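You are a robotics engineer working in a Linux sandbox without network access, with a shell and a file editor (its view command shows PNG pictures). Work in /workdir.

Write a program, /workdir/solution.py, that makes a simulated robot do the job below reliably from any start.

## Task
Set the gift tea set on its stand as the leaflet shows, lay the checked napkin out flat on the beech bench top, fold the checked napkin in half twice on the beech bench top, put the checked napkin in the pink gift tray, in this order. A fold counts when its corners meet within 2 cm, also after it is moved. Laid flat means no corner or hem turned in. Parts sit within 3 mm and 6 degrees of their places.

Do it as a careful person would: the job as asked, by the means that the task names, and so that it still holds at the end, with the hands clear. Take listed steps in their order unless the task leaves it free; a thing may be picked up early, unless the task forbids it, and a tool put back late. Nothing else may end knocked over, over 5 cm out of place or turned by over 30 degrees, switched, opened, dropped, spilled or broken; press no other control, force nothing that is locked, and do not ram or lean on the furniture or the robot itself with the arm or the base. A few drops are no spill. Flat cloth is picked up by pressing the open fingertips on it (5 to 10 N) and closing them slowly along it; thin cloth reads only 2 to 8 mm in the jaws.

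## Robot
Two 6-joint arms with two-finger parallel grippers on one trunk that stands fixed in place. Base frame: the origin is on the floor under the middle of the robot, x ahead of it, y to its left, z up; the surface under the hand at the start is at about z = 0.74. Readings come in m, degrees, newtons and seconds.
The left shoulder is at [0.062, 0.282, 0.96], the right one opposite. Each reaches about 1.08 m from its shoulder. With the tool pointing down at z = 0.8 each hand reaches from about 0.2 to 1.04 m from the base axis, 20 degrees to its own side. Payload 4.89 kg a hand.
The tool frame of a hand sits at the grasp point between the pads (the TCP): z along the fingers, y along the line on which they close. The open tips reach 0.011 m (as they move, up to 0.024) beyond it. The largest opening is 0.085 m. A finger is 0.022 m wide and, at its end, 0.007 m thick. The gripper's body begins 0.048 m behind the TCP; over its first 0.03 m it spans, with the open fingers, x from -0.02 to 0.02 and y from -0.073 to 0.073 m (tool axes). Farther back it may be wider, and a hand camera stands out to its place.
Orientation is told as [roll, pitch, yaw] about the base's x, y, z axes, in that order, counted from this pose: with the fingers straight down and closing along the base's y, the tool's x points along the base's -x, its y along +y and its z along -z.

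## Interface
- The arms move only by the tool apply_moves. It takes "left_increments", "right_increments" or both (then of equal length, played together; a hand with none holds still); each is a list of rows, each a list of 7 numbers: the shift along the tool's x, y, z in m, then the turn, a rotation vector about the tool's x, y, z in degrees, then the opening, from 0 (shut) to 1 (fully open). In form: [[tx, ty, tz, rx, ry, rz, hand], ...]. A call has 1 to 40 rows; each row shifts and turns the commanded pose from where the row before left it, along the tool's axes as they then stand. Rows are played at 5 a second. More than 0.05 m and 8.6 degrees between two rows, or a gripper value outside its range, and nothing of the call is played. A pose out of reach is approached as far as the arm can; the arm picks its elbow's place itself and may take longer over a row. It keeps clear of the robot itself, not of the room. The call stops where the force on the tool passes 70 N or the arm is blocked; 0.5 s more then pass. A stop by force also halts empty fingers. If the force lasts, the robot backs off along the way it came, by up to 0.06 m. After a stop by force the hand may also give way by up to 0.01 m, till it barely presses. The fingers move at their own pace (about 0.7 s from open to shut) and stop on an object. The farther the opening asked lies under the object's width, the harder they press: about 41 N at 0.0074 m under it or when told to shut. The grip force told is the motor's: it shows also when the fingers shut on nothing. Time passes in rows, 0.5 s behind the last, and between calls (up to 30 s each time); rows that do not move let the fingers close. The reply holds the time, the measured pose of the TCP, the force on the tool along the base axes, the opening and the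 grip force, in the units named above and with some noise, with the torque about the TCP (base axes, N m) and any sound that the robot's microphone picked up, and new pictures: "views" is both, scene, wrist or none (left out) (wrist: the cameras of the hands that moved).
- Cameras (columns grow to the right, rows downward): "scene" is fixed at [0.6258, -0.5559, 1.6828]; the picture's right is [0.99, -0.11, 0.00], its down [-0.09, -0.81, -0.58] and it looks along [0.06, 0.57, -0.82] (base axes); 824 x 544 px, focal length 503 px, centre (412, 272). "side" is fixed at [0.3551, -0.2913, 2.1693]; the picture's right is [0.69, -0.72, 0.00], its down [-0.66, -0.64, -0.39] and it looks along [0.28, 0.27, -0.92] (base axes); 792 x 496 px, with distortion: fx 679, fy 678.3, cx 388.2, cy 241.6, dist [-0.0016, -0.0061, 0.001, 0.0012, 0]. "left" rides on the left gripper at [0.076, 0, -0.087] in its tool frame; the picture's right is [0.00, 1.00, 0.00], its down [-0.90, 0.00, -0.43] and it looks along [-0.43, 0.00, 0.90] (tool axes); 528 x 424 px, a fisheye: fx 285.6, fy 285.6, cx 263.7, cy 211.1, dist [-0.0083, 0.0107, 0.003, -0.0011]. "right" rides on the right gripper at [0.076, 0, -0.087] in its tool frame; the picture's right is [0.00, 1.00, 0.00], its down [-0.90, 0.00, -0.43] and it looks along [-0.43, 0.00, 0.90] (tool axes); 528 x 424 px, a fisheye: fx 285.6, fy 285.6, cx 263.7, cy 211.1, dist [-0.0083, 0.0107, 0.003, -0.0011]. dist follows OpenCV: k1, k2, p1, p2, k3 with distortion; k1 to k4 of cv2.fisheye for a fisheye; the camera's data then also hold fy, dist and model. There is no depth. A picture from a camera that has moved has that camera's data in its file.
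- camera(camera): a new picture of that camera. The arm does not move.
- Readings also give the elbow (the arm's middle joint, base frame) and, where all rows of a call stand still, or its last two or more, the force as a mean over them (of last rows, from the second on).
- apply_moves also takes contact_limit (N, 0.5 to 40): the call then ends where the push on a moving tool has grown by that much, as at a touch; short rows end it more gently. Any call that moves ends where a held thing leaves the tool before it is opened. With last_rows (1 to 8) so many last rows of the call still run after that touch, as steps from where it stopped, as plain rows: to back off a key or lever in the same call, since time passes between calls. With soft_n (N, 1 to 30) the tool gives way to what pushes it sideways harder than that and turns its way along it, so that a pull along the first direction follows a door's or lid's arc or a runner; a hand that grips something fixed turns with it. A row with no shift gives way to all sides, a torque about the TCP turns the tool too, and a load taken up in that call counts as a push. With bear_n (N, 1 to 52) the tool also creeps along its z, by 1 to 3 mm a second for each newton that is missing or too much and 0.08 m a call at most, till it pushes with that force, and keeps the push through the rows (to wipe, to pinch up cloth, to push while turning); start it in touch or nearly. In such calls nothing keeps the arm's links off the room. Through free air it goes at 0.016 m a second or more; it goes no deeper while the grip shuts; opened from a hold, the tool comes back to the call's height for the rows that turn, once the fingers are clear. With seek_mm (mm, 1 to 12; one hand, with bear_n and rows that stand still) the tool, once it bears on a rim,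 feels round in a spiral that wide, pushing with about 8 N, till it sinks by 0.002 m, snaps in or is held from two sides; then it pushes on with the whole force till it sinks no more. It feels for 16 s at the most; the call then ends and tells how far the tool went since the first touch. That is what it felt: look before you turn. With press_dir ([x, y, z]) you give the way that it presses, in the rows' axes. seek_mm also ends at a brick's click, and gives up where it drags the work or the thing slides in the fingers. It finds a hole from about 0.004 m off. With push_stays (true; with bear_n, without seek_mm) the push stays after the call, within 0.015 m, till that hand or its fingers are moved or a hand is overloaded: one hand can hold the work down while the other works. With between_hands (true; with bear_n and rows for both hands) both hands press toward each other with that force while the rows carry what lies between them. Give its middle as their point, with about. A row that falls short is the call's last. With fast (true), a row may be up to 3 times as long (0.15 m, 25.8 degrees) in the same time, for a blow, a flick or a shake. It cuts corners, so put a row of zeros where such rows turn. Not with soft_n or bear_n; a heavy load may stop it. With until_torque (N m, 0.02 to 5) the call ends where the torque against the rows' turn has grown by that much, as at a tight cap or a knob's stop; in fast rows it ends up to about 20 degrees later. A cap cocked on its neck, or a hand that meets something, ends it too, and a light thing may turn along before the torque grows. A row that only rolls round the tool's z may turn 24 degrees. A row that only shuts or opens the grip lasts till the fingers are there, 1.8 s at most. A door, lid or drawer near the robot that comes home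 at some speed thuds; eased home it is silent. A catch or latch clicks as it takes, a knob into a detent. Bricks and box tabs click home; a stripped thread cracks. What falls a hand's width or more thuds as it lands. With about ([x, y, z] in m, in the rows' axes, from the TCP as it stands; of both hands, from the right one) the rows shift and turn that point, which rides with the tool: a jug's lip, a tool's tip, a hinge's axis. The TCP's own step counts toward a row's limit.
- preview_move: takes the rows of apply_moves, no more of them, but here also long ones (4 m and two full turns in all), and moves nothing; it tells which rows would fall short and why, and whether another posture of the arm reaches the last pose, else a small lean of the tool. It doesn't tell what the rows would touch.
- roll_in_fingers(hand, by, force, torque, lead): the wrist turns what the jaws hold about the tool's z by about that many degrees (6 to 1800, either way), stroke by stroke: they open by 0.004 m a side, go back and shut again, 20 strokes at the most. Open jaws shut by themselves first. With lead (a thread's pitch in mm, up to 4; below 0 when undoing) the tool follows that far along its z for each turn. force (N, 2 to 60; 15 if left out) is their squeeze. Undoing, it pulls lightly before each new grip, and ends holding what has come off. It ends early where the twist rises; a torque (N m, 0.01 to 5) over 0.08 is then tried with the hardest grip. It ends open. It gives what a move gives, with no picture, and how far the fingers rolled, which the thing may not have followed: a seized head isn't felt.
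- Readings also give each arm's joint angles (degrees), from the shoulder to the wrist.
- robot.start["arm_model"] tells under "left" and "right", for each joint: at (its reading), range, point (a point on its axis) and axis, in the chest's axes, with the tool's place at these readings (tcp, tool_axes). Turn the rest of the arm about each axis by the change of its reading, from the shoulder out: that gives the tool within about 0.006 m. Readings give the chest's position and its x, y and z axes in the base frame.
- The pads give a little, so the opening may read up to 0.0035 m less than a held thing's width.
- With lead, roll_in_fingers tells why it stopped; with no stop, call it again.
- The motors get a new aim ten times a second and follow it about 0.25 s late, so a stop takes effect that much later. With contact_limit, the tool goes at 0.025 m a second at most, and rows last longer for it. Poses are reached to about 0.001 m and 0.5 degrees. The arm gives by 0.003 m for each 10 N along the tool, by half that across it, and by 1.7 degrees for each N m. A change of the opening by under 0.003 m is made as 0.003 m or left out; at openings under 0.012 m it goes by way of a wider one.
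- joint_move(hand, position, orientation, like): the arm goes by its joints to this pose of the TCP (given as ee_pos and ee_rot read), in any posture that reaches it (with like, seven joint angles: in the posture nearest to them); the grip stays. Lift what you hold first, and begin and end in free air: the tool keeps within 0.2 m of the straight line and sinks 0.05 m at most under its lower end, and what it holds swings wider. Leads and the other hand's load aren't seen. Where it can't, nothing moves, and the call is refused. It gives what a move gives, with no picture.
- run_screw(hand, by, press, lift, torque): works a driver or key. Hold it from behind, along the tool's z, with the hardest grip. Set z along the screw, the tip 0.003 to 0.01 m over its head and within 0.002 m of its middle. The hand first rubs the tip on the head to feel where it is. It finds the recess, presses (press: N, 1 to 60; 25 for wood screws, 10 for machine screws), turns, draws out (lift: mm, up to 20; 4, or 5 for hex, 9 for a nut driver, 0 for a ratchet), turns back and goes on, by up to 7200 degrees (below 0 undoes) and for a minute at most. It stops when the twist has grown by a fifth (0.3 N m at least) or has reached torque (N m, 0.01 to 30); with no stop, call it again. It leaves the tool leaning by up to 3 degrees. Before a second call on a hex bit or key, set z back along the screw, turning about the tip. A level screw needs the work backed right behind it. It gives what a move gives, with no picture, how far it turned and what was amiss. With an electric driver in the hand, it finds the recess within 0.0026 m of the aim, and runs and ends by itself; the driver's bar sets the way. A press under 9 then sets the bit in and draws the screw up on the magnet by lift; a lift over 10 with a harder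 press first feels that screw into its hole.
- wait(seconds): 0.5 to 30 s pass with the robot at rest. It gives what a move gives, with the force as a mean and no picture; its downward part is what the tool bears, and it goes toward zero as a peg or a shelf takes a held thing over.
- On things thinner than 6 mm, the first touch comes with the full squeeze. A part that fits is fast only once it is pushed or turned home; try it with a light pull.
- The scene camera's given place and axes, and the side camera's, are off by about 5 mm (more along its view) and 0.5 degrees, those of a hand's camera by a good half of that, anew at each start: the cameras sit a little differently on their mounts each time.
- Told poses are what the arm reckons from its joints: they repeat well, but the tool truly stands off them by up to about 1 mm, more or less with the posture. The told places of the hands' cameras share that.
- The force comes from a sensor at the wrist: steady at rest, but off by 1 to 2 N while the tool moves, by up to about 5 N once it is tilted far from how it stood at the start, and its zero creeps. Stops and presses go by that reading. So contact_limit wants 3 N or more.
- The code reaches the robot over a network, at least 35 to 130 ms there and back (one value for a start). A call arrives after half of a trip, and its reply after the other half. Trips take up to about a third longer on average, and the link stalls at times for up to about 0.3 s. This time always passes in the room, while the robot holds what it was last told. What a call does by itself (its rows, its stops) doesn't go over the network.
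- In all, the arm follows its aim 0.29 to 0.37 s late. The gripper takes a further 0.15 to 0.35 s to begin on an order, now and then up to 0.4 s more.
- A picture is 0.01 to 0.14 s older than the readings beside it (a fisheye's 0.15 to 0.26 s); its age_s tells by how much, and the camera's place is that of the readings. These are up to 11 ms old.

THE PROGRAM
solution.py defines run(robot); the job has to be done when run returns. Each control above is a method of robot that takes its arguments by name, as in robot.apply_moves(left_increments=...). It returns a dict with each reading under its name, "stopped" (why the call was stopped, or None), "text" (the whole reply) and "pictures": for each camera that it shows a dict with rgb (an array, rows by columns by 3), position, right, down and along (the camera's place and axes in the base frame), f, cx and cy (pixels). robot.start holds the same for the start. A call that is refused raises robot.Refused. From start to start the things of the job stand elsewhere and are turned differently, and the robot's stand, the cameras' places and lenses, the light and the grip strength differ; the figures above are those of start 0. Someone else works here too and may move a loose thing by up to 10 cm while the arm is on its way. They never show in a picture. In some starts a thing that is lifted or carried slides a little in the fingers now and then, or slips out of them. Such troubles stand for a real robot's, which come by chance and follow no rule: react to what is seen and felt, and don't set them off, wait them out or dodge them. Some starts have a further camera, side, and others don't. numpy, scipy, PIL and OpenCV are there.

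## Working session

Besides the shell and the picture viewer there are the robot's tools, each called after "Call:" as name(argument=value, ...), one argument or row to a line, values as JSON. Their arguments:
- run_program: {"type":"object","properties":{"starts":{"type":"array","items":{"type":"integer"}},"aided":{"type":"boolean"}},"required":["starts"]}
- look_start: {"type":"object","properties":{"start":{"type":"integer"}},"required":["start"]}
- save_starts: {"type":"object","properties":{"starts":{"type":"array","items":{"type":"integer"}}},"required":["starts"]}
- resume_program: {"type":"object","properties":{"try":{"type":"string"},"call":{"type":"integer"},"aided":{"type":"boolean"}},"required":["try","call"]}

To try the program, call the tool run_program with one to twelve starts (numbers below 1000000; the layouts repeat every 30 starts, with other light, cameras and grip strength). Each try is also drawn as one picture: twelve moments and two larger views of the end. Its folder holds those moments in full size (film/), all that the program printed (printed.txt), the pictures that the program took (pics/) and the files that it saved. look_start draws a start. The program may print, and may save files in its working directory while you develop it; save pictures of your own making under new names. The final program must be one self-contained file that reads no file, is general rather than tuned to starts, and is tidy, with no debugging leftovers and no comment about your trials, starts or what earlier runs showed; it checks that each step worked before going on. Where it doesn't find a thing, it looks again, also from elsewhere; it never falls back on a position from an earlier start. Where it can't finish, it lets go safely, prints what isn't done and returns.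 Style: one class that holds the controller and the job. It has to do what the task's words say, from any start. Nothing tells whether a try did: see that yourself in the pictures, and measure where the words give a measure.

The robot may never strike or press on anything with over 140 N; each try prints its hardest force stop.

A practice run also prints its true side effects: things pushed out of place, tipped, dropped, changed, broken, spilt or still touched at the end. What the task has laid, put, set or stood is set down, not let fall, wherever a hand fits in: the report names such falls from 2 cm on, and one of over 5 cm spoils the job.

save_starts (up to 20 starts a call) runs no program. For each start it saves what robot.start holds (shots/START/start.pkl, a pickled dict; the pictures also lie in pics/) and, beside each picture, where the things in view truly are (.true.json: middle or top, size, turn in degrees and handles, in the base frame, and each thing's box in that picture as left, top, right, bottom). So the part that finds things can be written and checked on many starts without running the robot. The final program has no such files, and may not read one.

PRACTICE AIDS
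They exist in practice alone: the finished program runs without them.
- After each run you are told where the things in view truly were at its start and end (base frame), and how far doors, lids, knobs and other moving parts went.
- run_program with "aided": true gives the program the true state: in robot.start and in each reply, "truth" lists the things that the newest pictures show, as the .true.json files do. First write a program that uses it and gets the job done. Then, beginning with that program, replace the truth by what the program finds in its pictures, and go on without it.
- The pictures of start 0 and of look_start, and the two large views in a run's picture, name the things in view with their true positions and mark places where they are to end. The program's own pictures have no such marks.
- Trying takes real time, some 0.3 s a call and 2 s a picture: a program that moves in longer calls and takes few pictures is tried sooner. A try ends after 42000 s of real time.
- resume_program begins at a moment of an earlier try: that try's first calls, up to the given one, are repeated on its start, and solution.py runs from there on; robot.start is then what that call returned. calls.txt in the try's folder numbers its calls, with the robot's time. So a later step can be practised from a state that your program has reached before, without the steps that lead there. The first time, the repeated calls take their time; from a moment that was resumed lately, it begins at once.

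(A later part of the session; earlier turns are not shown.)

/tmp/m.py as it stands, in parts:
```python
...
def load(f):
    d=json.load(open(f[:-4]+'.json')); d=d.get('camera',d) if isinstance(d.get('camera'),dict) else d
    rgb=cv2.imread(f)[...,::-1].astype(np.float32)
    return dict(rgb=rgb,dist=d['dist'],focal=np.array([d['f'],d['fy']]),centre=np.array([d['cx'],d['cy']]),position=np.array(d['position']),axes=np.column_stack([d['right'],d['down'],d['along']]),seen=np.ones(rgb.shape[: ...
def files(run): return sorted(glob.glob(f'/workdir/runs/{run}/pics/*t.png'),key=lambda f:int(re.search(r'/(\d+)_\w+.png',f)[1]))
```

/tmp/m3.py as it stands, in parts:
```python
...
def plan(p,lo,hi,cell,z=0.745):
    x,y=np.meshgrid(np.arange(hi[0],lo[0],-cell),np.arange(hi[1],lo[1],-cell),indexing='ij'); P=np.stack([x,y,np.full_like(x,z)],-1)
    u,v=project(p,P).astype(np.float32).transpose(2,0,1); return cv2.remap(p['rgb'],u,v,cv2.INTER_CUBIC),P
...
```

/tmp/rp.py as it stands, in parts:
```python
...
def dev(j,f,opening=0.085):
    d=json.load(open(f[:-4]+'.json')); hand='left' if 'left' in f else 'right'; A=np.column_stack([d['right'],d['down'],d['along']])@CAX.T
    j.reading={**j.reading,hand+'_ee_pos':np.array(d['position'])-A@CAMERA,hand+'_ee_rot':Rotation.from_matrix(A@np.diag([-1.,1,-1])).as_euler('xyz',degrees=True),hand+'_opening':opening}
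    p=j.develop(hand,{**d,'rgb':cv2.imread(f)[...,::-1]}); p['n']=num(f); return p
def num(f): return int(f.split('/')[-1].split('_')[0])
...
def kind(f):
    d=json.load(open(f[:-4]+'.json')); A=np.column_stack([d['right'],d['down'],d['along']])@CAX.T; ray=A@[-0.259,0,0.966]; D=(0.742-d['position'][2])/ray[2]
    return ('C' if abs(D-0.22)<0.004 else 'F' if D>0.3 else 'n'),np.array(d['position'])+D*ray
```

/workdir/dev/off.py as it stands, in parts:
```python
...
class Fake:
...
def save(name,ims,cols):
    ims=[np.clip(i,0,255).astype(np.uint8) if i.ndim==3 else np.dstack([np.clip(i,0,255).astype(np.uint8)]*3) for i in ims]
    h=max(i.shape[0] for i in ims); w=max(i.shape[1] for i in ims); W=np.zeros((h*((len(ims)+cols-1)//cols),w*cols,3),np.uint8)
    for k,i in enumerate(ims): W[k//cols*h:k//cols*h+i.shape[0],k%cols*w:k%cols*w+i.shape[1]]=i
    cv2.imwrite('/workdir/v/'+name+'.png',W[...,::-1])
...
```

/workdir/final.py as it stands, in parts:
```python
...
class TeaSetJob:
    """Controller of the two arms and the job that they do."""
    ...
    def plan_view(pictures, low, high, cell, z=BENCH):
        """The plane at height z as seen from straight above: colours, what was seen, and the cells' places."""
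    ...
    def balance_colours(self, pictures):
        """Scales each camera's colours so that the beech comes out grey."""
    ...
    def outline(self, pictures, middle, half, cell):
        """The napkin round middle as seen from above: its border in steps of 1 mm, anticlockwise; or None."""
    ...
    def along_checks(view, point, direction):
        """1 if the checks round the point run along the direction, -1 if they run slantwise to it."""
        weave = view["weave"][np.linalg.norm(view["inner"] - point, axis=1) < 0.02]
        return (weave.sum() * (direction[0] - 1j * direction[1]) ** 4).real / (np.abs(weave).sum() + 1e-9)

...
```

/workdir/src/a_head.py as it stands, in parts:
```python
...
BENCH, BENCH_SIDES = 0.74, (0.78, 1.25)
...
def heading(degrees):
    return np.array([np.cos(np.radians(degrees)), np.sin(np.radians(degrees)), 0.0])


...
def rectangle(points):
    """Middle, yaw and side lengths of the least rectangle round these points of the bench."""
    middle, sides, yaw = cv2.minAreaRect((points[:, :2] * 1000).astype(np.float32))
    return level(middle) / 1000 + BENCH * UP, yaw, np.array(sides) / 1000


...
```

Call:
run_program(
  starts=[204,205,206,207,208,209,210,211,212,213,214,215],
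)

```text
start 204: the program ran to its end; ended at 1804 s after 1346 calls; force stops 0; side effects: none; picture: runs/103_start204/film.png
truly, at the start (base frame, m): tea set stand middle [0.536, 0.322, 0.747], turned 58.0 degrees; gift teapot middle [0.759, 0.503, 0.758], turned 4.0 degrees; coiled teapot lid middle [0.752, 0.293, 0.759], turned -90.0 degrees; gift teacup middle [0.639, 0.463, 0.758], turned 51.0 degrees; gift teacup middle [0.743, 0.349, 0.764], turned 95.0 degrees; gift teacup middle [0.684, 0.41, 0.764], turned 173.0 degrees; gift teacup middle [0.739, 0.237, 0.764], turned -19.0 degrees; checked napkin middle [0.656, 0.107, 0.758], its own corners [[0.598, 0.101, 0.741], [0.677, 0.03, 0.743], [0.755, 0.092, 0.741], [0.591, 0.214, 0.741]], 29% lying open; beech bench top top [0.83, 0.245, 0.74], turned -90.0 degrees; tray top [0.621, -0.122, 0.744], turned -100.0 degrees; board of tea things middle [0.72, 0.345, 0.746], turned -90.0 degrees; pink gift tray middle [0.621, -0.122, 0.751], turned -100.0 degrees
truly, at the end (base frame, m): tea set stand middle [0.536, 0.322, 0.747], turned 58.0 degrees; gift teapot middle [0.518, 0.339, 0.774], turned 58.0 degrees; coiled teapot lid middle [0.515, 0.336, 0.8], turned -29.0 degrees; gift teacup middle [0.577, 0.327, 0.761], turned 59.0 degrees; gift teacup middle [0.602, 0.368, 0.761], turned 57.0 degrees; gift teacup middle [0.551, 0.286, 0.761], turned 59.0 degrees; gift teacup middle [0.526, 0.246, 0.761], turned 58.0 degrees; checked napkin middle [0.623, -0.121, 0.748], its own corners [[0.546, -0.181, 0.749], [0.543, -0.18, 0.748], [0.553, -0.183, 0.745], [0.544, -0.175, 0.745]], 26% lying open; beech bench top top [0.83, 0.245, 0.74], turned -90.0 degrees; tray top [0.62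, -0.122, 0.744], turned -100.0 degrees; board of tea things middle [0.72, 0.345, 0.746], turned -90.0 degrees

start 205: the program ran to its end; ended at 1063 s after 728 calls; force stops 0; side effects: none; picture: runs/103_start205/film.png
truly, at the start (base frame, m): tea set stand middle [0.497, 0.329, 0.747], turned -74.0 degrees; gift teapot middle [0.717, 0.409, 0.777], turned -6.0 degrees; coiled teapot lid middle [0.702, 0.343, 0.759], turned -90.0 degrees; gift teacup middle [0.733, 0.521, 0.758], turned -39.0 degrees; gift teacup middle [0.634, 0.425, 0.764], turned -90.0 degrees; gift teacup middle [0.634, 0.367, 0.764], turned -90.0 degrees; gift teacup middle [0.587, 0.485, 0.757], turned -62.0 degrees; checked napkin middle [0.652, 0.143, 0.757], its own corners [[0.586, 0.147, 0.741], [0.7, 0.094, 0.744], [0.76, 0.119, 0.741], [0.587, 0.24, 0.741]], 29% lying open; beech bench top top [0.78, 0.295, 0.74], turned -90.0 degrees; tray top [0.589, -0.106, 0.744], turned -98.0 degrees; pink gift tray middle [0.589, -0.106, 0.751], turned -98.0 degrees; board of tea things middle [0.67, 0.395, 0.746], turned -90.0 degrees
truly, at the end (base frame, m): tea set stand middle [0.497, 0.329, 0.747], turned -74.0 degrees; gift teapot middle [0.521, 0.332, 0.774], turned -73.0 degrees; coiled teapot lid middle [0.519, 0.337, 0.8], turned -159.0 degrees; gift teacup middle [0.487, 0.25, 0.761], turned -75.0 degrees; gift teacup middle [0.474, 0.296, 0.761], turned -74.0 degrees; gift teacup middle [0.46, 0.343, 0.761], turned -74.0 degrees; gift teacup middle [0.446, 0.388, 0.761], turned -73.0 degrees; checked napkin middle [0.595, -0.099, 0.748], its own corners [[0.519, -0.165, 0.745], [0.521, -0.159, 0.747], [0.517, -0.164, 0.745], [0.514,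 -0.145, 0.75]], 26% lying open; beech bench top top [0.78, 0.295, 0.74], turned -90.0 degrees; tray top [0.589, -0.108, 0.744], turned -98.0 degrees; board of tea things middle [0.67, 0.395, 0.746], turned -90.0 degrees

start 206: the program ran to its end; ended at 1665 s after 1194 calls; force stops 0; side effects: ts napkin on the floor; picture: runs/103_start206/film.png
truly, at the start (base frame, m): tea set stand middle [0.489, 0.256, 0.747], turned 97.0 degrees; gift teapot middle [0.714, 0.271, 0.777], turned 44.0 degrees; coiled teapot lid middle [0.702, 0.193, 0.759], turned -90.0 degrees; gift teacup middle [0.752, 0.365, 0.757], turned 116.0 degrees; gift teacup middle [0.636, 0.336, 0.764], turned -95.0 degrees; gift teacup middle [0.704, 0.134, 0.764], turned -37.0 degrees; gift teacup middle [0.6, 0.248, 0.764], turned -136.0 degrees; checked napkin middle [0.684, -0.068, 0.757], its own corners [[0.627, -0.074, 0.741], [0.728, -0.093, 0.741], [0.792, -0.044, 0.741], [0.597, 0.027, 0.741]], 29% lying open; beech bench top top [0.78, 0.145, 0.74], turned -90.0 degrees; tray top [0.557, -0.307, 0.744], turned -69.0 degrees; pink gift tray middle [0.557, -0.307, 0.751], turned -69.0 degrees; board of tea things middle [0.67, 0.245, 0.746], turned -90.0 degrees
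truly, at the end (base frame, m): tea set stand middle [0.489, 0.256, 0.747], turned 97.0 degrees; gift teapot middle [0.464, 0.258, 0.774], turned 97.0 degrees; coiled teapot lid middle [0.465, 0.254, 0.8], turned 13.0 degrees; gift teacup middle [0.511, 0.332, 0.761], turned 97.0 degrees; gift teacup middle [0.523, 0.237, 0.761], turned 97.0 degrees; gift teacup middle [0.518, 0.285, 0.761], turned 95.0 degrees; gift teacup middle [0.529, 0.189, 0.761], turned 97.0 degrees; checked napkin middle [0.371, -0.303, 0.016], its own corners [[0.404, -0.231, 0.007], [0.407, -0.235, 0.007], [0.441, -0.247, 0.007], [0.322, -0.279, 0.001]], 20% lying open; beech bench top top [0.78, 0.145, 0.74], turned -90.0 degrees; tray top [0.56, -0.307, 0.744], turned -68.0 degrees; pink gift tray middle [0.56, -0.307, 0.751], turned -68.0 degrees; board of tea things middle [0.67, 0.245, 0.746], turned -90.0 degrees
Not done: the napkin is not folded and in the tray (a corner of the napkin has turned over).

start 207: the program ran to its end; ended at 1652 s after 1425 calls; force stops 0; side effects: none; picture: runs/103_start207/film.png
truly, at the start (base frame, m): tea set stand middle [0.408, 0.179, 0.747], turned -90.0 degrees; gift teapot middle [0.626, 0.315, 0.777], turned 117.0 degrees; coiled teapot lid middle [0.602, 0.193, 0.759], turned -90.0 degrees; gift teacup middle [0.486, 0.215, 0.756], turned -168.0 degrees; gift teacup middle [0.564, 0.24, 0.764], turned 144.0 degrees; gift teacup middle [0.653, 0.205, 0.757], turned -101.0 degrees; gift teacup middle [0.532, 0.148, 0.764], turned -123.0 degrees; checked napkin middle [0.472, -0.028, 0.757], its own corners [[0.416, -0.048, 0.741], [0.518, -0.054, 0.743], [0.573, -0.01, 0.741], [0.384, 0.059, 0.741]],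 29% lying open; beech bench top top [0.68, 0.145, 0.74], turned -90.0 degrees; tray top [0.428, -0.291, 0.744], turned -84.0 degrees; pink gift tray middle [0.428, -0.291, 0.751], turned -84.0 degrees; board of tea things middle [0.57, 0.245, 0.746], turned -90.0 degrees; tea set leaflet middle [0.864, 0.136, 0.873], turned -75.0 degrees
truly, at the end (base frame, m): tea set stand middle [0.408, 0.179, 0.747], turned -90.0 degrees; gift teapot middle [0.432, 0.174, 0.774], turned -90.0 degrees; coiled teapot lid middle [0.431, 0.178, 0.8], turned -168.0 degrees; gift teacup middle [0.376, 0.25, 0.761], turned -89.0 degrees; gift teacup middle [0.376, 0.153, 0.761], turned -90.0 degrees; gift teacup middle [0.375, 0.105, 0.761], turned -90.0 degrees; gift teacup middle [0.376, 0.202, 0.761], turned -90.0 degrees; checked napkin middle [0.504, -0.114, 0.745], its own corners [[0.356, -0.067, 0.75], [0.64, -0.036, 0.742], [0.65, -0.071, 0.741], [0.369, -0.052, 0.741]], 45% lying open; beech bench top top [0.68, 0.145, 0.74], turned -90.0 degrees; tray top [0.425, -0.289, 0.744], turned -85.0 degrees; pink gift tray middle [0.425, -0.289, 0.751], turned -85.0 degrees; board of tea things middle [0.57, 0.245, 0.746], turned -90.0 degrees
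Not done: the napkin is not folded and in the tray (the napkin could not be laid flat).

start 208: the program ran to its end; ended at 1788 s after 1395 calls; force stops 0; side effects: none; picture: runs/103_start208/film.png
truly, at the start (base frame, m): tea set stand middle [0.428, 0.209, 0.747], turned 63.0 degrees; gift teapot middle [0.673, 0.247, 0.777], turned 81.0 degrees; coiled teapot lid middle [0.652, 0.143, 0.759], turned -90.0 degrees; gift teacup middle [0.607, 0.299, 0.764], turned -57.0 degrees; gift teacup middle [0.565, 0.219, 0.764], turned 109.0 degrees; gift teacup middle [0.559, 0.102, 0.764], turned -131.0 degrees; gift teacup middle [0.68, 0.067, 0.757], turned -21.0 degrees; checked napkin middle [0.522, -0.105, 0.757], its own corners [[0.467, -0.111, 0.742], [0.541, -0.181, 0.742], [0.617, -0.102, 0.741], [0.444, -0.004, 0.741]], 28% lying open; beech bench top top [0.73, 0.095, 0.74], turned -90.0 degrees; tray top [0.522, -0.372, 0.744], turned -102.0 degrees; pink gift tray middle [0.522, -0.372, 0.751], turned -102.0 degrees; board of tea things middle [0.62, 0.195, 0.746], turned -90.0 degrees; tea set leaflet middle [0.928, -0.029, 0.873], turned -83.0 degrees
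truly, at the end (base frame, m): tea set stand middle [0.428, 0.209, 0.747], turned 63.0 degrees; gift teapot middle [0.409, 0.224, 0.774], turned 64.0 degrees; coiled teapot lid middle [0.407, 0.221, 0.8], turned -73.0 degrees; gift teacup middle [0.468, 0.218, 0.761], turned 62.0 degrees; gift teacup middle [0.446, 0.174, 0.761], turned 63.0 degrees; gift teacup middle [0.424, 0.132, 0.761], turned 62.0 degrees; gift teacup middle [0.489, 0.261, 0.761], turned 64.0 degrees; checked napkin middle [0.524, -0.369, 0.747], its own corners [[0.439, -0.421, 0.75], [0.439, -0.42, 0.749], [0.439, -0.426, 0.745], [0.439, -0.414, 0.746]], 26% lying open; beech bench top top [0.73, 0.095, 0.74], turned -90.0 degrees; tray top [0.52, -0.373, 0.744], turned -103.0 degrees; pink gift tray middle [0.52, -0.373, 0.751], turned -103.0 degrees; board of tea things middle [0.62, 0.195, 0.746], turned -90.0 degrees

start 209: the program ran to its end; ended at 1713 s after 1192 calls; force stops 0; side effects: none; picture: runs/103_start209/film.png
truly, at the start (base frame, m): tea set stand middle [0.438, 0.268, 0.747], turned 81.0 degrees; gift teapot middle [0.652, 0.328, 0.777], turned -90.0 degrees; coiled teapot lid middle [0.652, 0.243, 0.759], turned -90.0 degrees; gift teacup middle [0.677, 0.399, 0.764], turned 114.0 degrees; gift teacup middle [0.702, 0.223, 0.757], turned 107.0 degrees; gift teacup middle [0.704, 0.347, 0.756], turned -10.0 degrees; gift teacup middle [0.577, 0.257, 0.764], turned 175.0 degrees; checked napkin middle [0.649, 0.015, 0.759], its own corners [[0.573, 0.002, 0.742], [0.685, -0.045, 0.762], [0.756, 0.028, 0.741], [0.583, 0.111, 0.741]], 27% lying open; beech bench top top [0.73, 0.195, 0.74], turned -90.0 degrees; tray top [0.495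, -0.209, 0.744], turned -88.0 degrees; pink gift tray middle [0.495, -0.209, 0.751], turned -88.0 degrees; board of tea things middle [0.62, 0.295, 0.746], turned -90.0 degrees; tea set leaflet middle [0.95, 0.128, 0.873], turned -104.0 degrees
truly, at the end (base frame, m): tea set stand middle [0.438, 0.268, 0.747], turned 81.0 degrees; gift teapot middle [0.415, 0.277, 0.774], turned 80.0 degrees; coiled teapot lid middle [0.414, 0.272, 0.8], turned -9.0 degrees; gift teacup middle [0.482, 0.335, 0.761], turned 81.0 degrees; gift teacup middle [0.465, 0.24, 0.761], turned 81.0 degrees; gift teacup middle [0.473, 0.288, 0.761], turned 80.0 degrees; gift teacup middle [0.458, 0.193, 0.761], turned 81.0 degrees; checked napkin middle [0.66, -0.032, 0.753], its own corners [[0.749, 0.053, 0.748], [0.737, 0.051, 0.75], [0.549, -0.019, 0.741], [0.598, -0.075, 0.743]], 30% lying open; beech bench top top [0.73, 0.195, 0.74], turned -90.0 degrees; tray top [0.493, -0.209, 0.744], turned -87.0 degrees; board of tea things middle [0.62, 0.296, 0.746], turned -90.0 degrees; pink gift tray middle [0.493, -0.209, 0.751], turned -87.0 degrees
Not done: the napkin is not folded and in the tray (the napkin could not be laid flat).

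start 210: the program ran to its end; ended at 1015 s after 744 calls; force stops 0; side effects: none; picture: runs/103_start210/film.png
truly, at the start (base frame, m): tea set stand middle [0.565, 0.295, 0.747], turned -86.0 degrees; gift teapot middle [0.808, 0.175, 0.757], turned 9.0 degrees; coiled teapot lid middle [0.752, 0.293, 0.759], turned -90.0 degrees; gift teacup middle [0.757, 0.474, 0.756], turned 49.0 degrees; gift teacup middle [0.673, 0.411, 0.764], turned -32.0 degrees; gift teacup middle [0.68, 0.241, 0.764], turned -102.0 degrees; gift teacup middle [0.789, 0.416, 0.764], turned 83.0 degrees; checked napkin middle [0.654, 0.094, 0.761], its own corners [[0.59, 0.073, 0.74], [0.684, 0.013, 0.745], [0.765, 0.105, 0.741], [0.559, 0.181, 0.741]], 34% lying open; beech bench top top [0.83, 0.245, 0.74], turned -90.0 degrees; tray top [0.625, -0.258, 0.744], turned -87.0 degrees; pink gift tray middle [0.625, -0.258, 0.751], turned -87.0 degrees; board of tea things middle [0.72, 0.345, 0.746], turned -90.0 degrees
truly, at the end (base frame, m): tea set stand middle [0.565, 0.295, 0.747], turned -86.0 degrees; gift teapot middle [0.59, 0.292, 0.774], turned -84.0 degrees; coiled teapot lid middle [0.589, 0.297, 0.8], turned 177.0 degrees; gift teacup middle [0.535, 0.267, 0.761], turned -87.0 degrees; gift teacup middle [0.529, 0.364, 0.761], turned -86.0 degrees; gift teacup middle [0.532, 0.316, 0.761], turned -86.0 degrees; gift teacup middle [0.538, 0.219, 0.761], turned -88.0 degrees; checked napkin middle [0.628, -0.252, 0.746], its own corners [[0.562, -0.326, 0.747], [0.56, -0.326, 0.745], [0.558, -0.325, 0.745], [0.562, -0.316, 0.751]], 26% lying open; beech bench top top [0.83, 0.245, 0.74], turned -90.0 degrees; tray top [0.625, -0.26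, 0.744], turned -87.0 degrees; pink gift tray middle [0.625, -0.26, 0.751], turned -87.0 degrees; board of tea things middle [0.72, 0.345, 0.746], turned -90.0 degrees

start 211: the program ran to its end; ended at 1174 s after 826 calls; force stops 0; side effects: none; picture: runs/103_start211/film.png
truly, at the start (base frame, m): tea set stand middle [0.547, 0.293, 0.747], turned 83.0 degrees; gift teapot middle [0.774, 0.363, 0.777], turned 89.0 degrees; coiled teapot lid middle [0.743, 0.205, 0.759], turned -92.0 degrees; gift teacup middle [0.796, 0.253, 0.757], turned 79.0 degrees; gift teacup middle [0.678, 0.289, 0.764], turned -92.0 degrees; gift teacup middle [0.758, 0.142, 0.764], turned -68.0 degrees; gift teacup middle [0.674, 0.173, 0.764], turned -92.0 degrees; checked napkin middle [0.656, -0.067, 0.753], its own corners [[0.593, -0.111, 0.744], [0.735, -0.103, 0.742], [0.752, -0.059, 0.741], [0.538, 0.009, 0.741]], 37% lying open; beech bench top top [0.83, 0.145, 0.74], turned -90.0 degrees; tray top [0.632, -0.305, 0.744], turned -58.0 degrees; board of tea things middle [0.713, 0.258, 0.746], turned -92.0 degrees; pink gift tray middle [0.632, -0.305, 0.751], turned -58.0 degrees; tea set leaflet middle [1.048, 0.127, 0.873], turned -91.0 degrees
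truly, at the end (base frame, m): tea set stand middle [0.547, 0.293, 0.747], turned 83.0 degrees; gift teapot middle [0.524, 0.301, 0.774], turned 83.0 degrees; coiled teapot lid middle [0.524, 0.296, 0.8], turned -36.0 degrees; gift teacup middle [0.582, 0.314, 0.761], turned 83.0 degrees; gift teacup middle [0.576, 0.266, 0.761], turned 83.0 degrees; gift teacup middle [0.588, 0.361, 0.761], turned 83.0 degrees; gift teacup middle [0.57, 0.218, 0.761], turned 83.0 degrees; checked napkin middle [0.63, -0.295, 0.747], its own corners [[0.606, -0.393, 0.746], [0.601, -0.385, 0.747], [0.608, -0.392, 0.748], [0.61, -0.393, 0.746]], 27% lying open; beech bench top top [0.83, 0.145, 0.74], turned -90.0 degrees; tray top [0.631, -0.304, 0.744], turned -59.0 degrees; pink gift tray middle [0.631, -0.304, 0.751], turned -59.0 degrees; board of tea things middle [0.713, 0.258, 0.746], turned -92.0 degrees

start 212: the program ran to its end; ended at 947 s after 683 calls; force stops 0; side effects: none; picture: runs/103_start212/film.png
truly, at the start (base frame, m): tea set stand middle [0.374, 0.34, 0.747], turned 99.0 degrees; gift teapot middle [0.643, 0.269, 0.777], turned -91.0 degrees; coiled teapot lid middle [0.614, 0.198, 0.759], turned -86.0 degrees; gift teacup middle [0.528, 0.294, 0.764], turned 89.0 degrees; gift teacup middle [0.592, 0.355, 0.764], turned -99.0 degrees; gift teacup middle [0.544, 0.217, 0.764], turned -86.0 degrees; gift teacup middle [0.569, 0.121, 0.758], turned 29.0 degrees; checked napkin middle [0.611, -0.058, 0.757], its own corners [[0.561, -0.061, 0.741], [0.651, -0.089, 0.741], [0.717, -0.043, 0.741], [0.518, 0.034, 0.741]], 31% lying open; beech bench top top [0.68, 0.145, 0.74], turned -90.0 degrees; tray top [0.445, -0.334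, 0.744], turned -85.0 degrees; board of tea things middle [0.578, 0.248, 0.746], turned -86.0 degrees; pink gift tray middle [0.445, -0.334, 0.751], turned -85.0 degrees; tea set leaflet middle [0.867, 0.093, 0.873], turned -80.0 degrees
truly, at the end (base frame, m): tea set stand middle [0.374, 0.34, 0.747], turned 99.0 degrees; gift teapot middle [0.35, 0.341, 0.774], turned 99.0 degrees; coiled teapot lid middle [0.351, 0.337, 0.8], turned 13.0 degrees; gift teacup middle [0.416, 0.276, 0.761], turned 98.0 degrees; gift teacup middle [0.402, 0.371, 0.761], turned 97.0 degrees; gift teacup middle [0.409, 0.322, 0.761], turned 98.0 degrees; gift teacup middle [0.395, 0.418, 0.761], turned 98.0 degrees; checked napkin middle [0.45, -0.326, 0.747], its own corners [[0.392, -0.396, 0.751], [0.388, -0.4, 0.748], [0.386, -0.403, 0.746], [0.388, -0.4, 0.745]], 27% lying open; beech bench top top [0.68, 0.145, 0.74], turned -90.0 degrees; tray top [0.447, -0.334, 0.744], turned -85.0 degrees; pink gift tray middle [0.447, -0.334, 0.751], turned -85.0 degrees; board of tea things middle [0.578, 0.248, 0.746], turned -86.0 degrees

start 213: the program ran to its end; ended at 1068 s after 756 calls; force stops 0; side effects: none; picture: runs/103_start213/film.png
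truly, at the start (base frame, m): tea set stand middle [0.435, 0.298, 0.747], turned -100.0 degrees; gift teapot middle [0.568, 0.258, 0.777], turned 143.0 degrees; coiled teapot lid middle [0.67, 0.167, 0.752], turned -143.0 degrees; gift teacup middle [0.584, 0.383, 0.764], turned -90.0 degrees; gift teacup middle [0.584, 0.325, 0.764], turned -90.0 degrees; gift teacup middle [0.679, 0.24, 0.764], turned -71.0 degrees; gift teacup middle [0.556, 0.166, 0.756], turned -141.0 degrees; checked napkin middle [0.624, 0.056, 0.756], its own corners [[0.549, 0.047, 0.741], [0.661, -0.007, 0.741], [0.733, 0.07, 0.741], [0.557, 0.153, 0.741]], 28% lying open; beech bench top top [0.73, 0.195, 0.74], turned -90.0 degrees; tray top [0.536, -0.187, 0.744], turned -66.0 degrees; board of tea things middle [0.62, 0.295, 0.746], turned -90.0 degrees; pink gift tray middle [0.536, -0.187, 0.751], turned -66.0 degrees
truly, at the end (base frame, m): tea set stand middle [0.435, 0.298, 0.747], turned -100.0 degrees; gift teapot middle [0.458, 0.289, 0.774], turned -99.0 degrees; coiled teapot lid middle [0.459, 0.294, 0.8], turned 136.0 degrees; gift teacup middle [0.415, 0.373, 0.761], turned -100.0 degrees; gift teacup middle [0.406, 0.325, 0.761], turned -100.0 degrees; gift teacup middle [0.391, 0.231, 0.761], turned -100.0 degrees; gift teacup middle [0.399, 0.278, 0.761], turned -100.0 degrees; checked napkin middle [0.538, -0.175, 0.747], its own corners [[0.499, -0.262, 0.749], [0.495, -0.265, 0.747], [0.491, -0.262, 0.747], [0.502, -0.262, 0.749]], 27% lying open; beech bench top top [0.73, 0.195, 0.74], turned -90.0 degrees; tray top [0.538, -0.187, 0.744], turned -66.0 degrees; board of tea things middle [0.62, 0.295, 0.746], turned -90.0 degrees; pink gift tray middle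 [0.538, -0.187, 0.751], turned -66.0 degrees

start 214: the program ran to its end; ended at 1178 s after 799 calls; force stops 0; side effects: none; picture: runs/103_start214/film.png
truly, at the start (base frame, m): tea set stand middle [0.485, 0.252, 0.747], turned 118.0 degrees; gift teapot middle [0.679, 0.384, 0.777], turned 57.0 degrees; coiled teapot lid middle [0.776, 0.316, 0.748], turned 115.0 degrees; gift teacup middle [0.593, 0.487, 0.752], turned -177.0 degrees; gift teacup middle [0.706, 0.474, 0.756], turned 44.0 degrees; gift teacup middle [0.62, 0.27, 0.764], turned -12.0 degrees; gift teacup middle [0.766, 0.24, 0.752], turned 98.0 degrees; checked napkin middle [0.71, 0.069, 0.756], its own corners [[0.611, 0.043, 0.744], [0.758, 0.027, 0.744], [0.8, 0.046, 0.741], [0.634, 0.165, 0.741]], 32% lying open; beech bench top top [0.78, 0.245, 0.74], turned -90.0 degrees; tray top [0.562, -0.121, 0.744], turned -101.0 degrees; pink gift tray middle [0.562, -0.121, 0.751], turned -101.0 degrees; board of tea things middle [0.67, 0.345, 0.746], turned -90.0 degrees; tea set leaflet middle [0.989, 0.289, 0.873], turned -100.0 degrees
truly, at the end (base frame, m): tea set stand middle [0.485, 0.252, 0.747], turned 118.0 degrees; gift teapot middle [0.461, 0.245, 0.774], turned 118.0 degrees; coiled teapot lid middle [0.463, 0.242, 0.8], turned -144.0 degrees; gift teacup middle [0.501, 0.29, 0.761], turned 117.0 degrees; gift teacup middle [0.479, 0.331, 0.761], turned 118.0 degrees; gift teacup middle [0.546, 0.205, 0.761], turned 116.0 degrees; gift teacup middle [0.524, 0.247, 0.761], turned 115.0 degrees; checked napkin middle [0.559, -0.121, 0.747], its own corners [[0.48, -0.173, 0.745], [0.485, -0.178, 0.745], [0.476, -0.178, 0.746], [0.48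, -0.175, 0.755]], 26% lying open; beech bench top top [0.78, 0.245, 0.74], turned -90.0 degrees; tray top [0.562, -0.122, 0.744], turned -101.0 degrees; board of tea things middle [0.67, 0.345, 0.746], turned -90.0 degrees; pink gift tray middle [0.562, -0.122, 0.751], turned -101.0 degrees

start 215: the program ran to its end; ended at 1873 s after 1326 calls; force stops 0; side effects: none; picture: runs/103_start215/film.png
truly, at the start (base frame, m): tea set stand middle [0.555, 0.318, 0.747], turned 87.0 degrees; gift teapot middle [0.745, 0.33, 0.777], turned -89.0 degrees; coiled teapot lid middle [0.747, 0.245, 0.759], turned -89.0 degrees; gift teacup middle [0.758, 0.402, 0.764], turned 76.0 degrees; gift teacup middle [0.674, 0.195, 0.764], turned 164.0 degrees; gift teacup middle [0.82, 0.197, 0.753], turned -83.0 degrees; gift teacup middle [0.657, 0.271, 0.764], turned 132.0 degrees; checked napkin middle [0.707, 0.057, 0.757], its own corners [[0.641, 0.071, 0.741], [0.734, 0.02, 0.746], [0.813, 0.009, 0.741], [0.649, 0.175, 0.741]], 32% lying open; beech bench top top [0.83, 0.195, 0.74], turned -90.0 degrees; tray top [0.643, -0.186, 0.744], turned -101.0 degrees; board of tea things middle [0.714, 0.296, 0.746], turned -89.0 degrees; pink gift tray middle [0.643, -0.186, 0.751], turned -101.0 degrees; tea set leaflet middle [1.042, 0.121, 0.873], turned -103.0 degrees
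truly, at the end (base frame, m): tea set stand middle [0.555, 0.318, 0.747], turned 87.0 degrees; gift teapot middle [0.531, 0.324, 0.774], turned 87.0 degrees; coiled teapot lid middle [0.53, 0.32, 0.8], turned -6.0 degrees; gift teacup middle [0.588, 0.342, 0.761], turned 87.0 degrees; gift teacup middle [0.585, 0.293, 0.761], turned 87.0 degrees; gift teacup middle [0.59, 0.39, 0.761], turned 86.0 degrees; gift teacup middle [0.583, 0.245, 0.761], turned 86.0 degrees; checked napkin middle [0.645, -0.18, 0.747], its own corners [[0.567, -0.225, 0.747], [0.556, -0.23, 0.753], [0.552, -0.225, 0.746], [0.569, -0.224, 0.748]], 28% lying open; beech bench top top [0.83, 0.195, 0.74], turned -90.0 degrees; tray top [0.641, -0.187, 0.744], turned -102.0 degrees; board of tea things middle [0.714, 0.296, 0.746], turned -89.0 degrees; pink gift tray middle [0.641, -0.187, 0.751], turned -102.0 degrees
Not done: the napkin no longer lies folded in the tray (the napkin's edges do not meet).
```

```bash
cd /workdir && python3 - <<'E'
import numpy as np, itertools
C={204:[[0.546,-0.181,0.749],[0.543,-0.18,0.748],[0.553,-0.183,0.745],[0.544,-0.175,0.745]],
205:[[0.519,-0.165,0.745],[0.521,-0.159,0.747],[0.517,-0.164,0.745],[0.514,-0.145,0.75]],
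208:[[0.439,-0.421,0.75],[0.439,-0.42,0.749],[0.439,-0.426,0.745],[0.439,-0.414,0.746]],
210:[[0.562,-0.326,0.747],[0.56,-0.326,0.745],[0.558,-0.325,0.745],[0.562,-0.316,0.751]],
211:[[0.606,-0.393,0.746],[0.601,-0.385,0.747],[0.608,-0.392,0.748],[0.61,-0.393,0.746]],
212:[[0.392,-0.396,0.751],[0.388,-0.4,0.748],[0.386,-0.403,0.746],[0.388,-0.4,0.745]],
213:[[0.499,-0.262,0.749],[0.495,-0.265,0.747],[0.491,-0.262,0.747],[0.502,-0.262,0.749]],
214:[[0.48,-0.173,0.745],[0.485,-0.178,0.745],[0.476,-0.178,0.746],[0.48,-0.175,0.755]],
215:[[0.567,-0.225,0.747],[0.556,-0.23,0.753],[0.552,-0.225,0.746],[0.569,-0.224,0.748]]}
for s,c in C.items():
    c=np.array(c)*1000; print(s,[round(float(np.linalg.norm(a-b)),1) for a,b in itertools.combinations(c,2)])
E
cat > /tmp/r9.py <<'E'
exec(open('/tmp/rp.py').read())
for s,name,lo in ((206,'a',(0.22,-0.6)),):
  ims=[]
  for f in files(f'103_start{s}'):
    d=json.load(open(f[:-4]+'.json'))
    if num(f)>330 and d['position'][2]>1.02:
        im,_=plan(load(f),lo,np.add(lo,0.66),0.0045); im=np.clip(im,0,255).astype(np.uint8).copy(); cv2.putText(im,f'{s} {num(f)}',(2,12),0,.45,(255,0,0),1); ims.append(im)
  print(len(ims)); save(name,ims[-66:],11)
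E
python3 /tmp/r9.py
```

```text
204 [3.3, 8.3, 7.5, 10.9, 5.9, 12.0]
205 [6.6, 2.2, 21.2, 6.7, 15.9, 19.9]
208 [1.4, 7.1, 8.1, 7.2, 6.7, 12.0]
210 [2.8, 4.6, 10.8, 2.2, 11.8, 11.5]
211 [9.5, 3.0, 4.0, 9.9, 12.1, 3.0]
212 [6.4, 10.5, 8.2, 4.1, 3.0, 3.7]
213 [5.4, 8.2, 3.0, 5.0, 7.9, 11.2]
214 [7.1, 6.5, 10.2, 9.1, 11.6, 10.3]
215 [13.5, 15.0, 2.4, 9.5, 15.2, 17.1]
45
```

View /workdir/v/a.png

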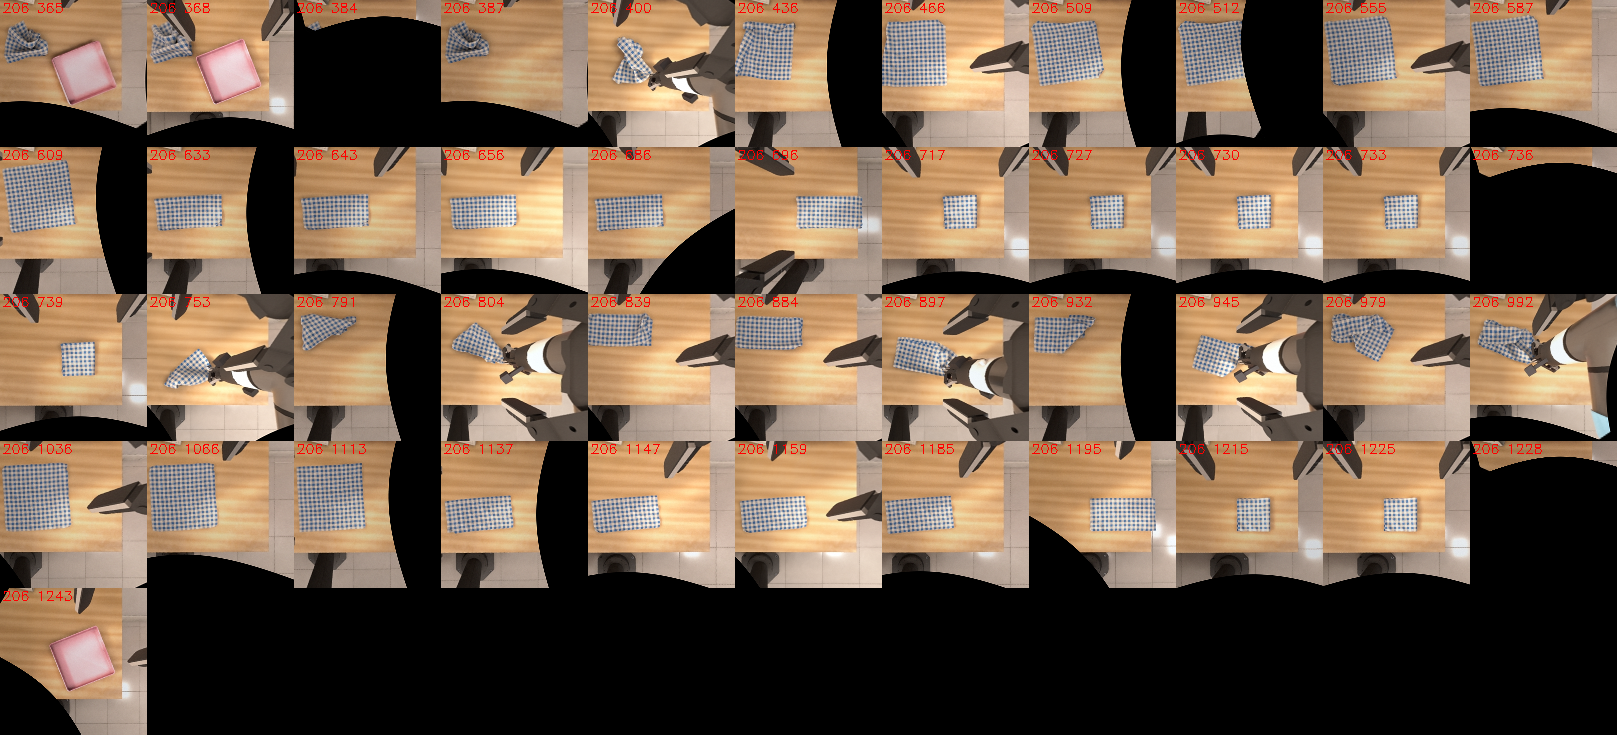

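View /workdir/runs/103_start206/film.png

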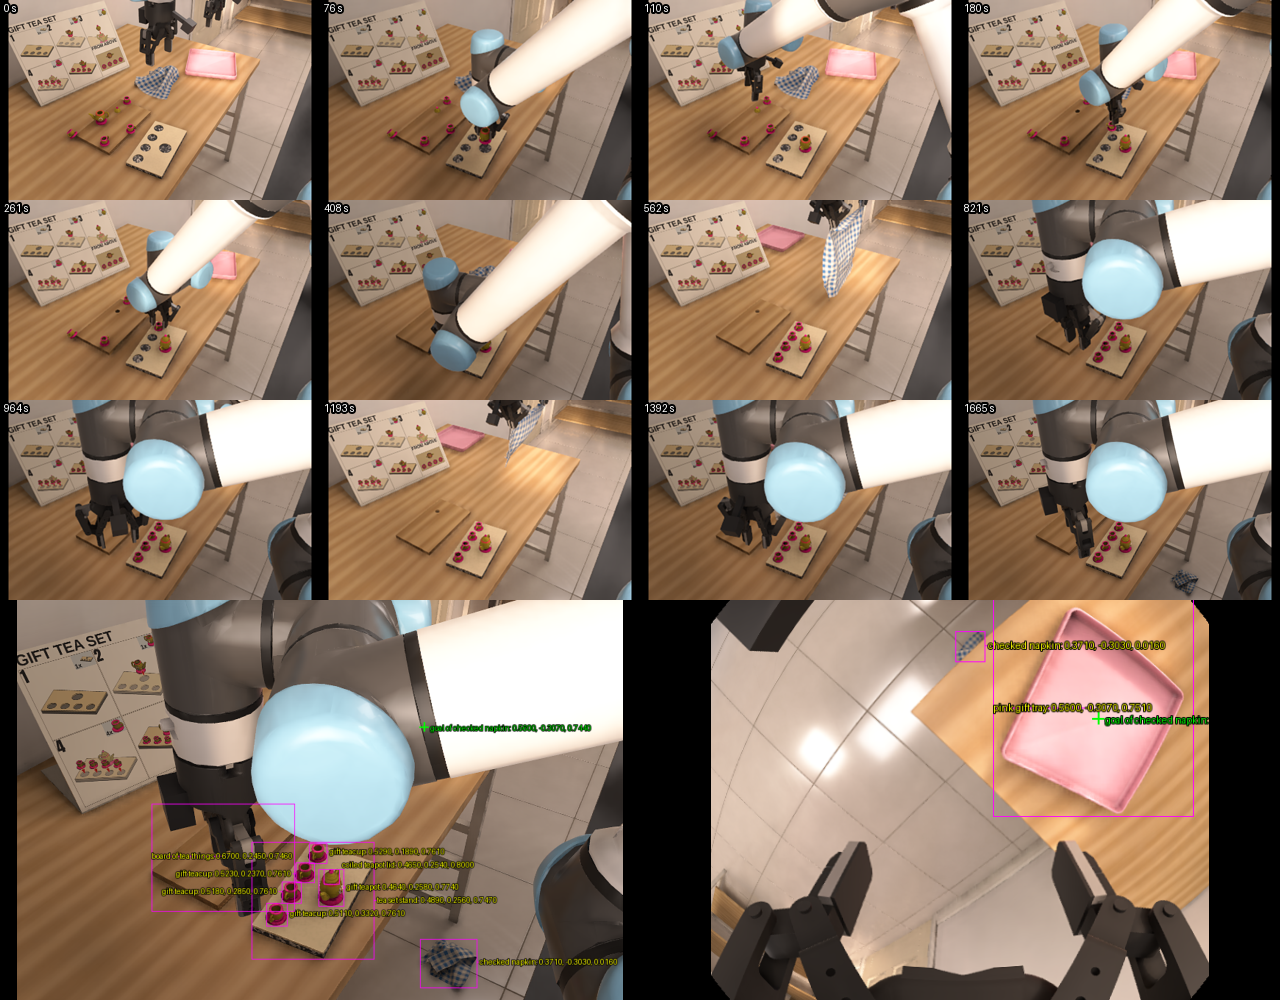

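```bash
cd /workdir && cat src/e_tray.py
```

```text
    # ------------------------------------------------------------------ the tray

    @staticmethod
    def touching(point, axes, opening=0.0):
        """Pose with the middle of the fingertips over the point and the lower fingertip at its height."""
        tips = gripper_points(opening, 1)[:18] @ axes[2]
        return level(point - tip_reach(opening) * axes[:, 2], point[2] - tips.min()), axes

    def clear(self, poses, opening=0.2, tray=True):
        """Whether the grippers at these poses keep off the tea set, the board, the leaflet and the tray."""
        boxes = [(self.stand, (*STAND[:2], 0.085), 0.015), (self.board, BOARD, 0.005)] + [(self.tray, TRAY, 0.006)] * tray
        for p, axes in poses.values():
            points = p + gripper_points(opening, 0.02) @ axes.T
            if (self.leaflet_gap(points) < 0.01).any() or any(box_gap(points, *box[:2]).min() < box[2] for box in boxes):
                return False
        return True

    def see_tray(self):
        picture = self.look(["right"], self.tray[0], 0.36, (180, 135, 225, 90, 270), (10, 25, 40))
        found = (self.find_tray([picture]) if picture else None) or self.find_tray(self.overview())
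        if found is None:
            raise Trouble("the tray was not found")
        self.tray = found[0], self.tray[1] + (found[1] - self.tray[1] + 45) % 90 - 45

    def tray_way(self, goal, cloth):
        """Places that take the tray to the goal, round these points of the cloth and round the leaflet."""
        rim = TRAY[0] * np.array([heading(a) / np.abs(heading(a)).max() for a in range(0, 360, 9)])
        start, end = (np.array([*middle[:2], yaw]) for middle, yaw in (self.tray, goal))

        def places(a, b):
            return [(level(place, BENCH), place[2]) for place in np.linspace(a, b, 10)]

        def cost(a, b):
            gaps = np.array([(box_gap(cloth, place, TRAY).min(initial=1.0), self.leaflet_gap(place[0] + rim @ turn(UP, -place[1])).min())
                             for place in places(a, b)])
            return np.linalg.norm((b - a) * [1, 1, 0.001]) * (1 + np.mean((np.maximum(0, 0.025 - gaps) / [0.0005, 0.002]) ** 2))

        shifts = itertools.product(np.arange(-0.14, 0.13, 0.02), np.arange(-0.08, 0.09, 0.02), (0, -15, 15, -30, 30))
        via = min(((start + end) / 2 + shift for shift in shifts), key=lambda via: cost(start, via) + cost(via, end))
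        return places(start, via)[::3] + places(via, end)[3::3]

    def slide_tray(self, goal, cloth, walls=(180, 90, 270, 0)):
        """Takes the tray by one of these walls and slides it past the cloth to the goal; notes where it stood when first taken."""
        for _ in range(5):
            self.see_tray()
            if np.linalg.norm(self.tray[0] - goal[0]) < 0.012 and abs(goal[1] - self.tray[1]) < 6:
                return
            places = self.tray_way(goal, cloth)
            for wall, side in itertools.product(walls, (-90, 90)):
                poses = [self.touching(middle + (TRAY[0] - 0.003) * heading(yaw + wall) + 0.011 * UP, tool(heading(yaw + wall + side)))
                         for middle, yaw in places]
                stations = [{"right": pose} for pose in (self.aloft(poses[0], BENCH + 0.05), *poses)]
                if (self.carriable(stations) and all(self.clear(station, 0.4, tray=False) for station in stations)
                        and self.rehearse(stations)):
                    self.log('tray way',wall,side,places[::3])
                    break
            else:
                raise Trouble("the tray is out of reach")
            self.travel(stations[0], 0.32)
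            if not self.go("right", self.to(*poses[0]), step=0.005, contact_limit=4):
                self.go("right", self.to(opening=0.1, rows=4), self.to(opening=0.02), self.to(rows=3))
                self.log('tray grip',self.width('right'),self.reading['right_gripper_force'])
                if self.reading["right_gripper_force"] > 3:
                    self.tray_home, self.tray = self.tray_home or self.tray, goal
                    with contextlib.suppress(Trouble):
                        self.go("right", *(self.to(*pose) for pose in poses[1:]), step=0.015, degrees=4)
                self.go("right", self.to(opening=0.25), self.to(rows=3))
            self.go("right", self.to(self.pose("right")[0] + 0.04 * UP), step=0.02)
        raise Trouble("the tray could not be moved to its place")

    def carriable(self, stations):
        """Whether the way is free and the tools roll the short way round on it."""
        return self.passable([stations[0], *stations]) and all(
            abs(turns(hand, a[hand], b[hand])[1]) < 175 for a, b in zip(stations, stations[1:]) for hand in b)
```

```bash
cd /workdir && cat > /tmp/r10.py <<'E'
exec(open('/tmp/rp.py').read())
from multiprocessing import Pool
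def one(a):
    run,ns=a
    F=[f for f in files(run) if num(f)>0]; j=TeaSetJob(Fake(dict(st))); P=[dev(j,f) for f in F[:4]]; j.balance_colours(P); j.front,j.right_edge=0.3,-0.7
    out=[run]; ims=[]
    if not ns:
        K=[kind(f) for f in F]; T=''.join(k[0] for k in K); m=list(re.finditer('nnnnF+CC',T))[-1]; g=T.rfind('CCFFF',m.end(),len(T)-12)+2; ns=[num(F[g+1])]; out.append(len(re.findall('nnnnF+CC',T)))
    for f in F:
      if num(f) in ns:
        v=j.outline([dev(j,f)],kind(f)[1],0.25,0.00125); d=heading(rectangle(v['border'])[1])
        pts=[p for p in v['inner'][::25] if np.linalg.norm(v['border']-p,axis=1).min()>0.025]; w=np.array([j.along_checks(v,p,d) for p in pts]); dist=np.array([np.linalg.norm(v['border']-p,axis=1).min() for p in pts])
        out.append((num(f),round(float(w.min()),2),round(float(w[dist>0.032].min()),2),round(float(w[dist>0.038].min()),2),round(float(np.median(w)),2)))
        c=v['middle']; im=np.clip(j.plan_view([dev(j,f)],c-0.1,c+0.1,0.0007,BENCH+0.002)[0],0,255).astype(np.uint8)[:280,:280].copy(); q=(pts[w.argmin()]-c+0.1)/0.0007; cv2.circle(im,(int(q[1]),int(q[0])),28,(255,0,0),1); cv2.putText(im,f'{run[-3:]} {num(f)} {w.min():.2f}',(2,12),0,.45,(255,0,0),1); ims.append(im)
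    return out,ims
def film(s):
  ims=[]; lo=(0.2,-0.5)
  for f in files(f'103_start{s}'):
    d=json.load(open(f[:-4]+'.json'))
    if num(f)>300 and d['position'][2]>1.02:
        im,_=plan(load(f),lo,np.add(lo,0.66),0.005); im=np.clip(im,0,255).astype(np.uint8).copy(); cv2.putText(im,f'{s} {num(f)}',(2,12),0,.45,(255,0,0),1); ims.append(im)
  return ims
with Pool(2) as pool:
    R=pool.map(one,[('103_start206',(727,730,733,1225)),('102_start193',()),('101_start181',())]+[(f'103_start{s}',()) for s in (204,205,208,210,211,212,213,214,215)])
    for o,_ in R: print(*o)
    save('a',sum((r[1] for r in R),[]),5)
    save('b',sum(pool.map(film,(207,209)),[]),12)
E
OMP_NUM_THREADS=1 timeout 90 python3 /tmp/r10.py
```

```text
103_start206 (727, -0.04, -0.04, -0.04, 0.1) (730, -0.04, -0.04, -0.04, 0.09) (733, -0.04, -0.04, -0.04, 0.1) (1225, -0.02, -0.02, -0.0, 0.09)
102_start193 1 (929, -0.07, -0.07, 0.01, 0.37)
101_start181 1 (708, 0.15, 0.29, 0.29, 0.36)
103_start204 1 (1316, 0.26, 0.29, 0.3, 0.36)
103_start205 1 (687, 0.3, 0.31, 0.31, 0.37)
103_start208 2 (1363, 0.29, 0.29, 0.29, 0.36)
103_start210 1 (701, 0.3, 0.32, 0.32, 0.37)
103_start211 2 (783, 0.22, 0.29, 0.3, 0.36)
103_start212 1 (640, 0.33, 0.33, 0.34, 0.4)
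103_start213 1 (714, 0.1, 0.16, 0.17, 0.32)
103_start214 1 (759, 0.33, 0.33, 0.34, 0.4)
103_start215 2 (1289, 0.31, 0.31, 0.33, 0.37)
```

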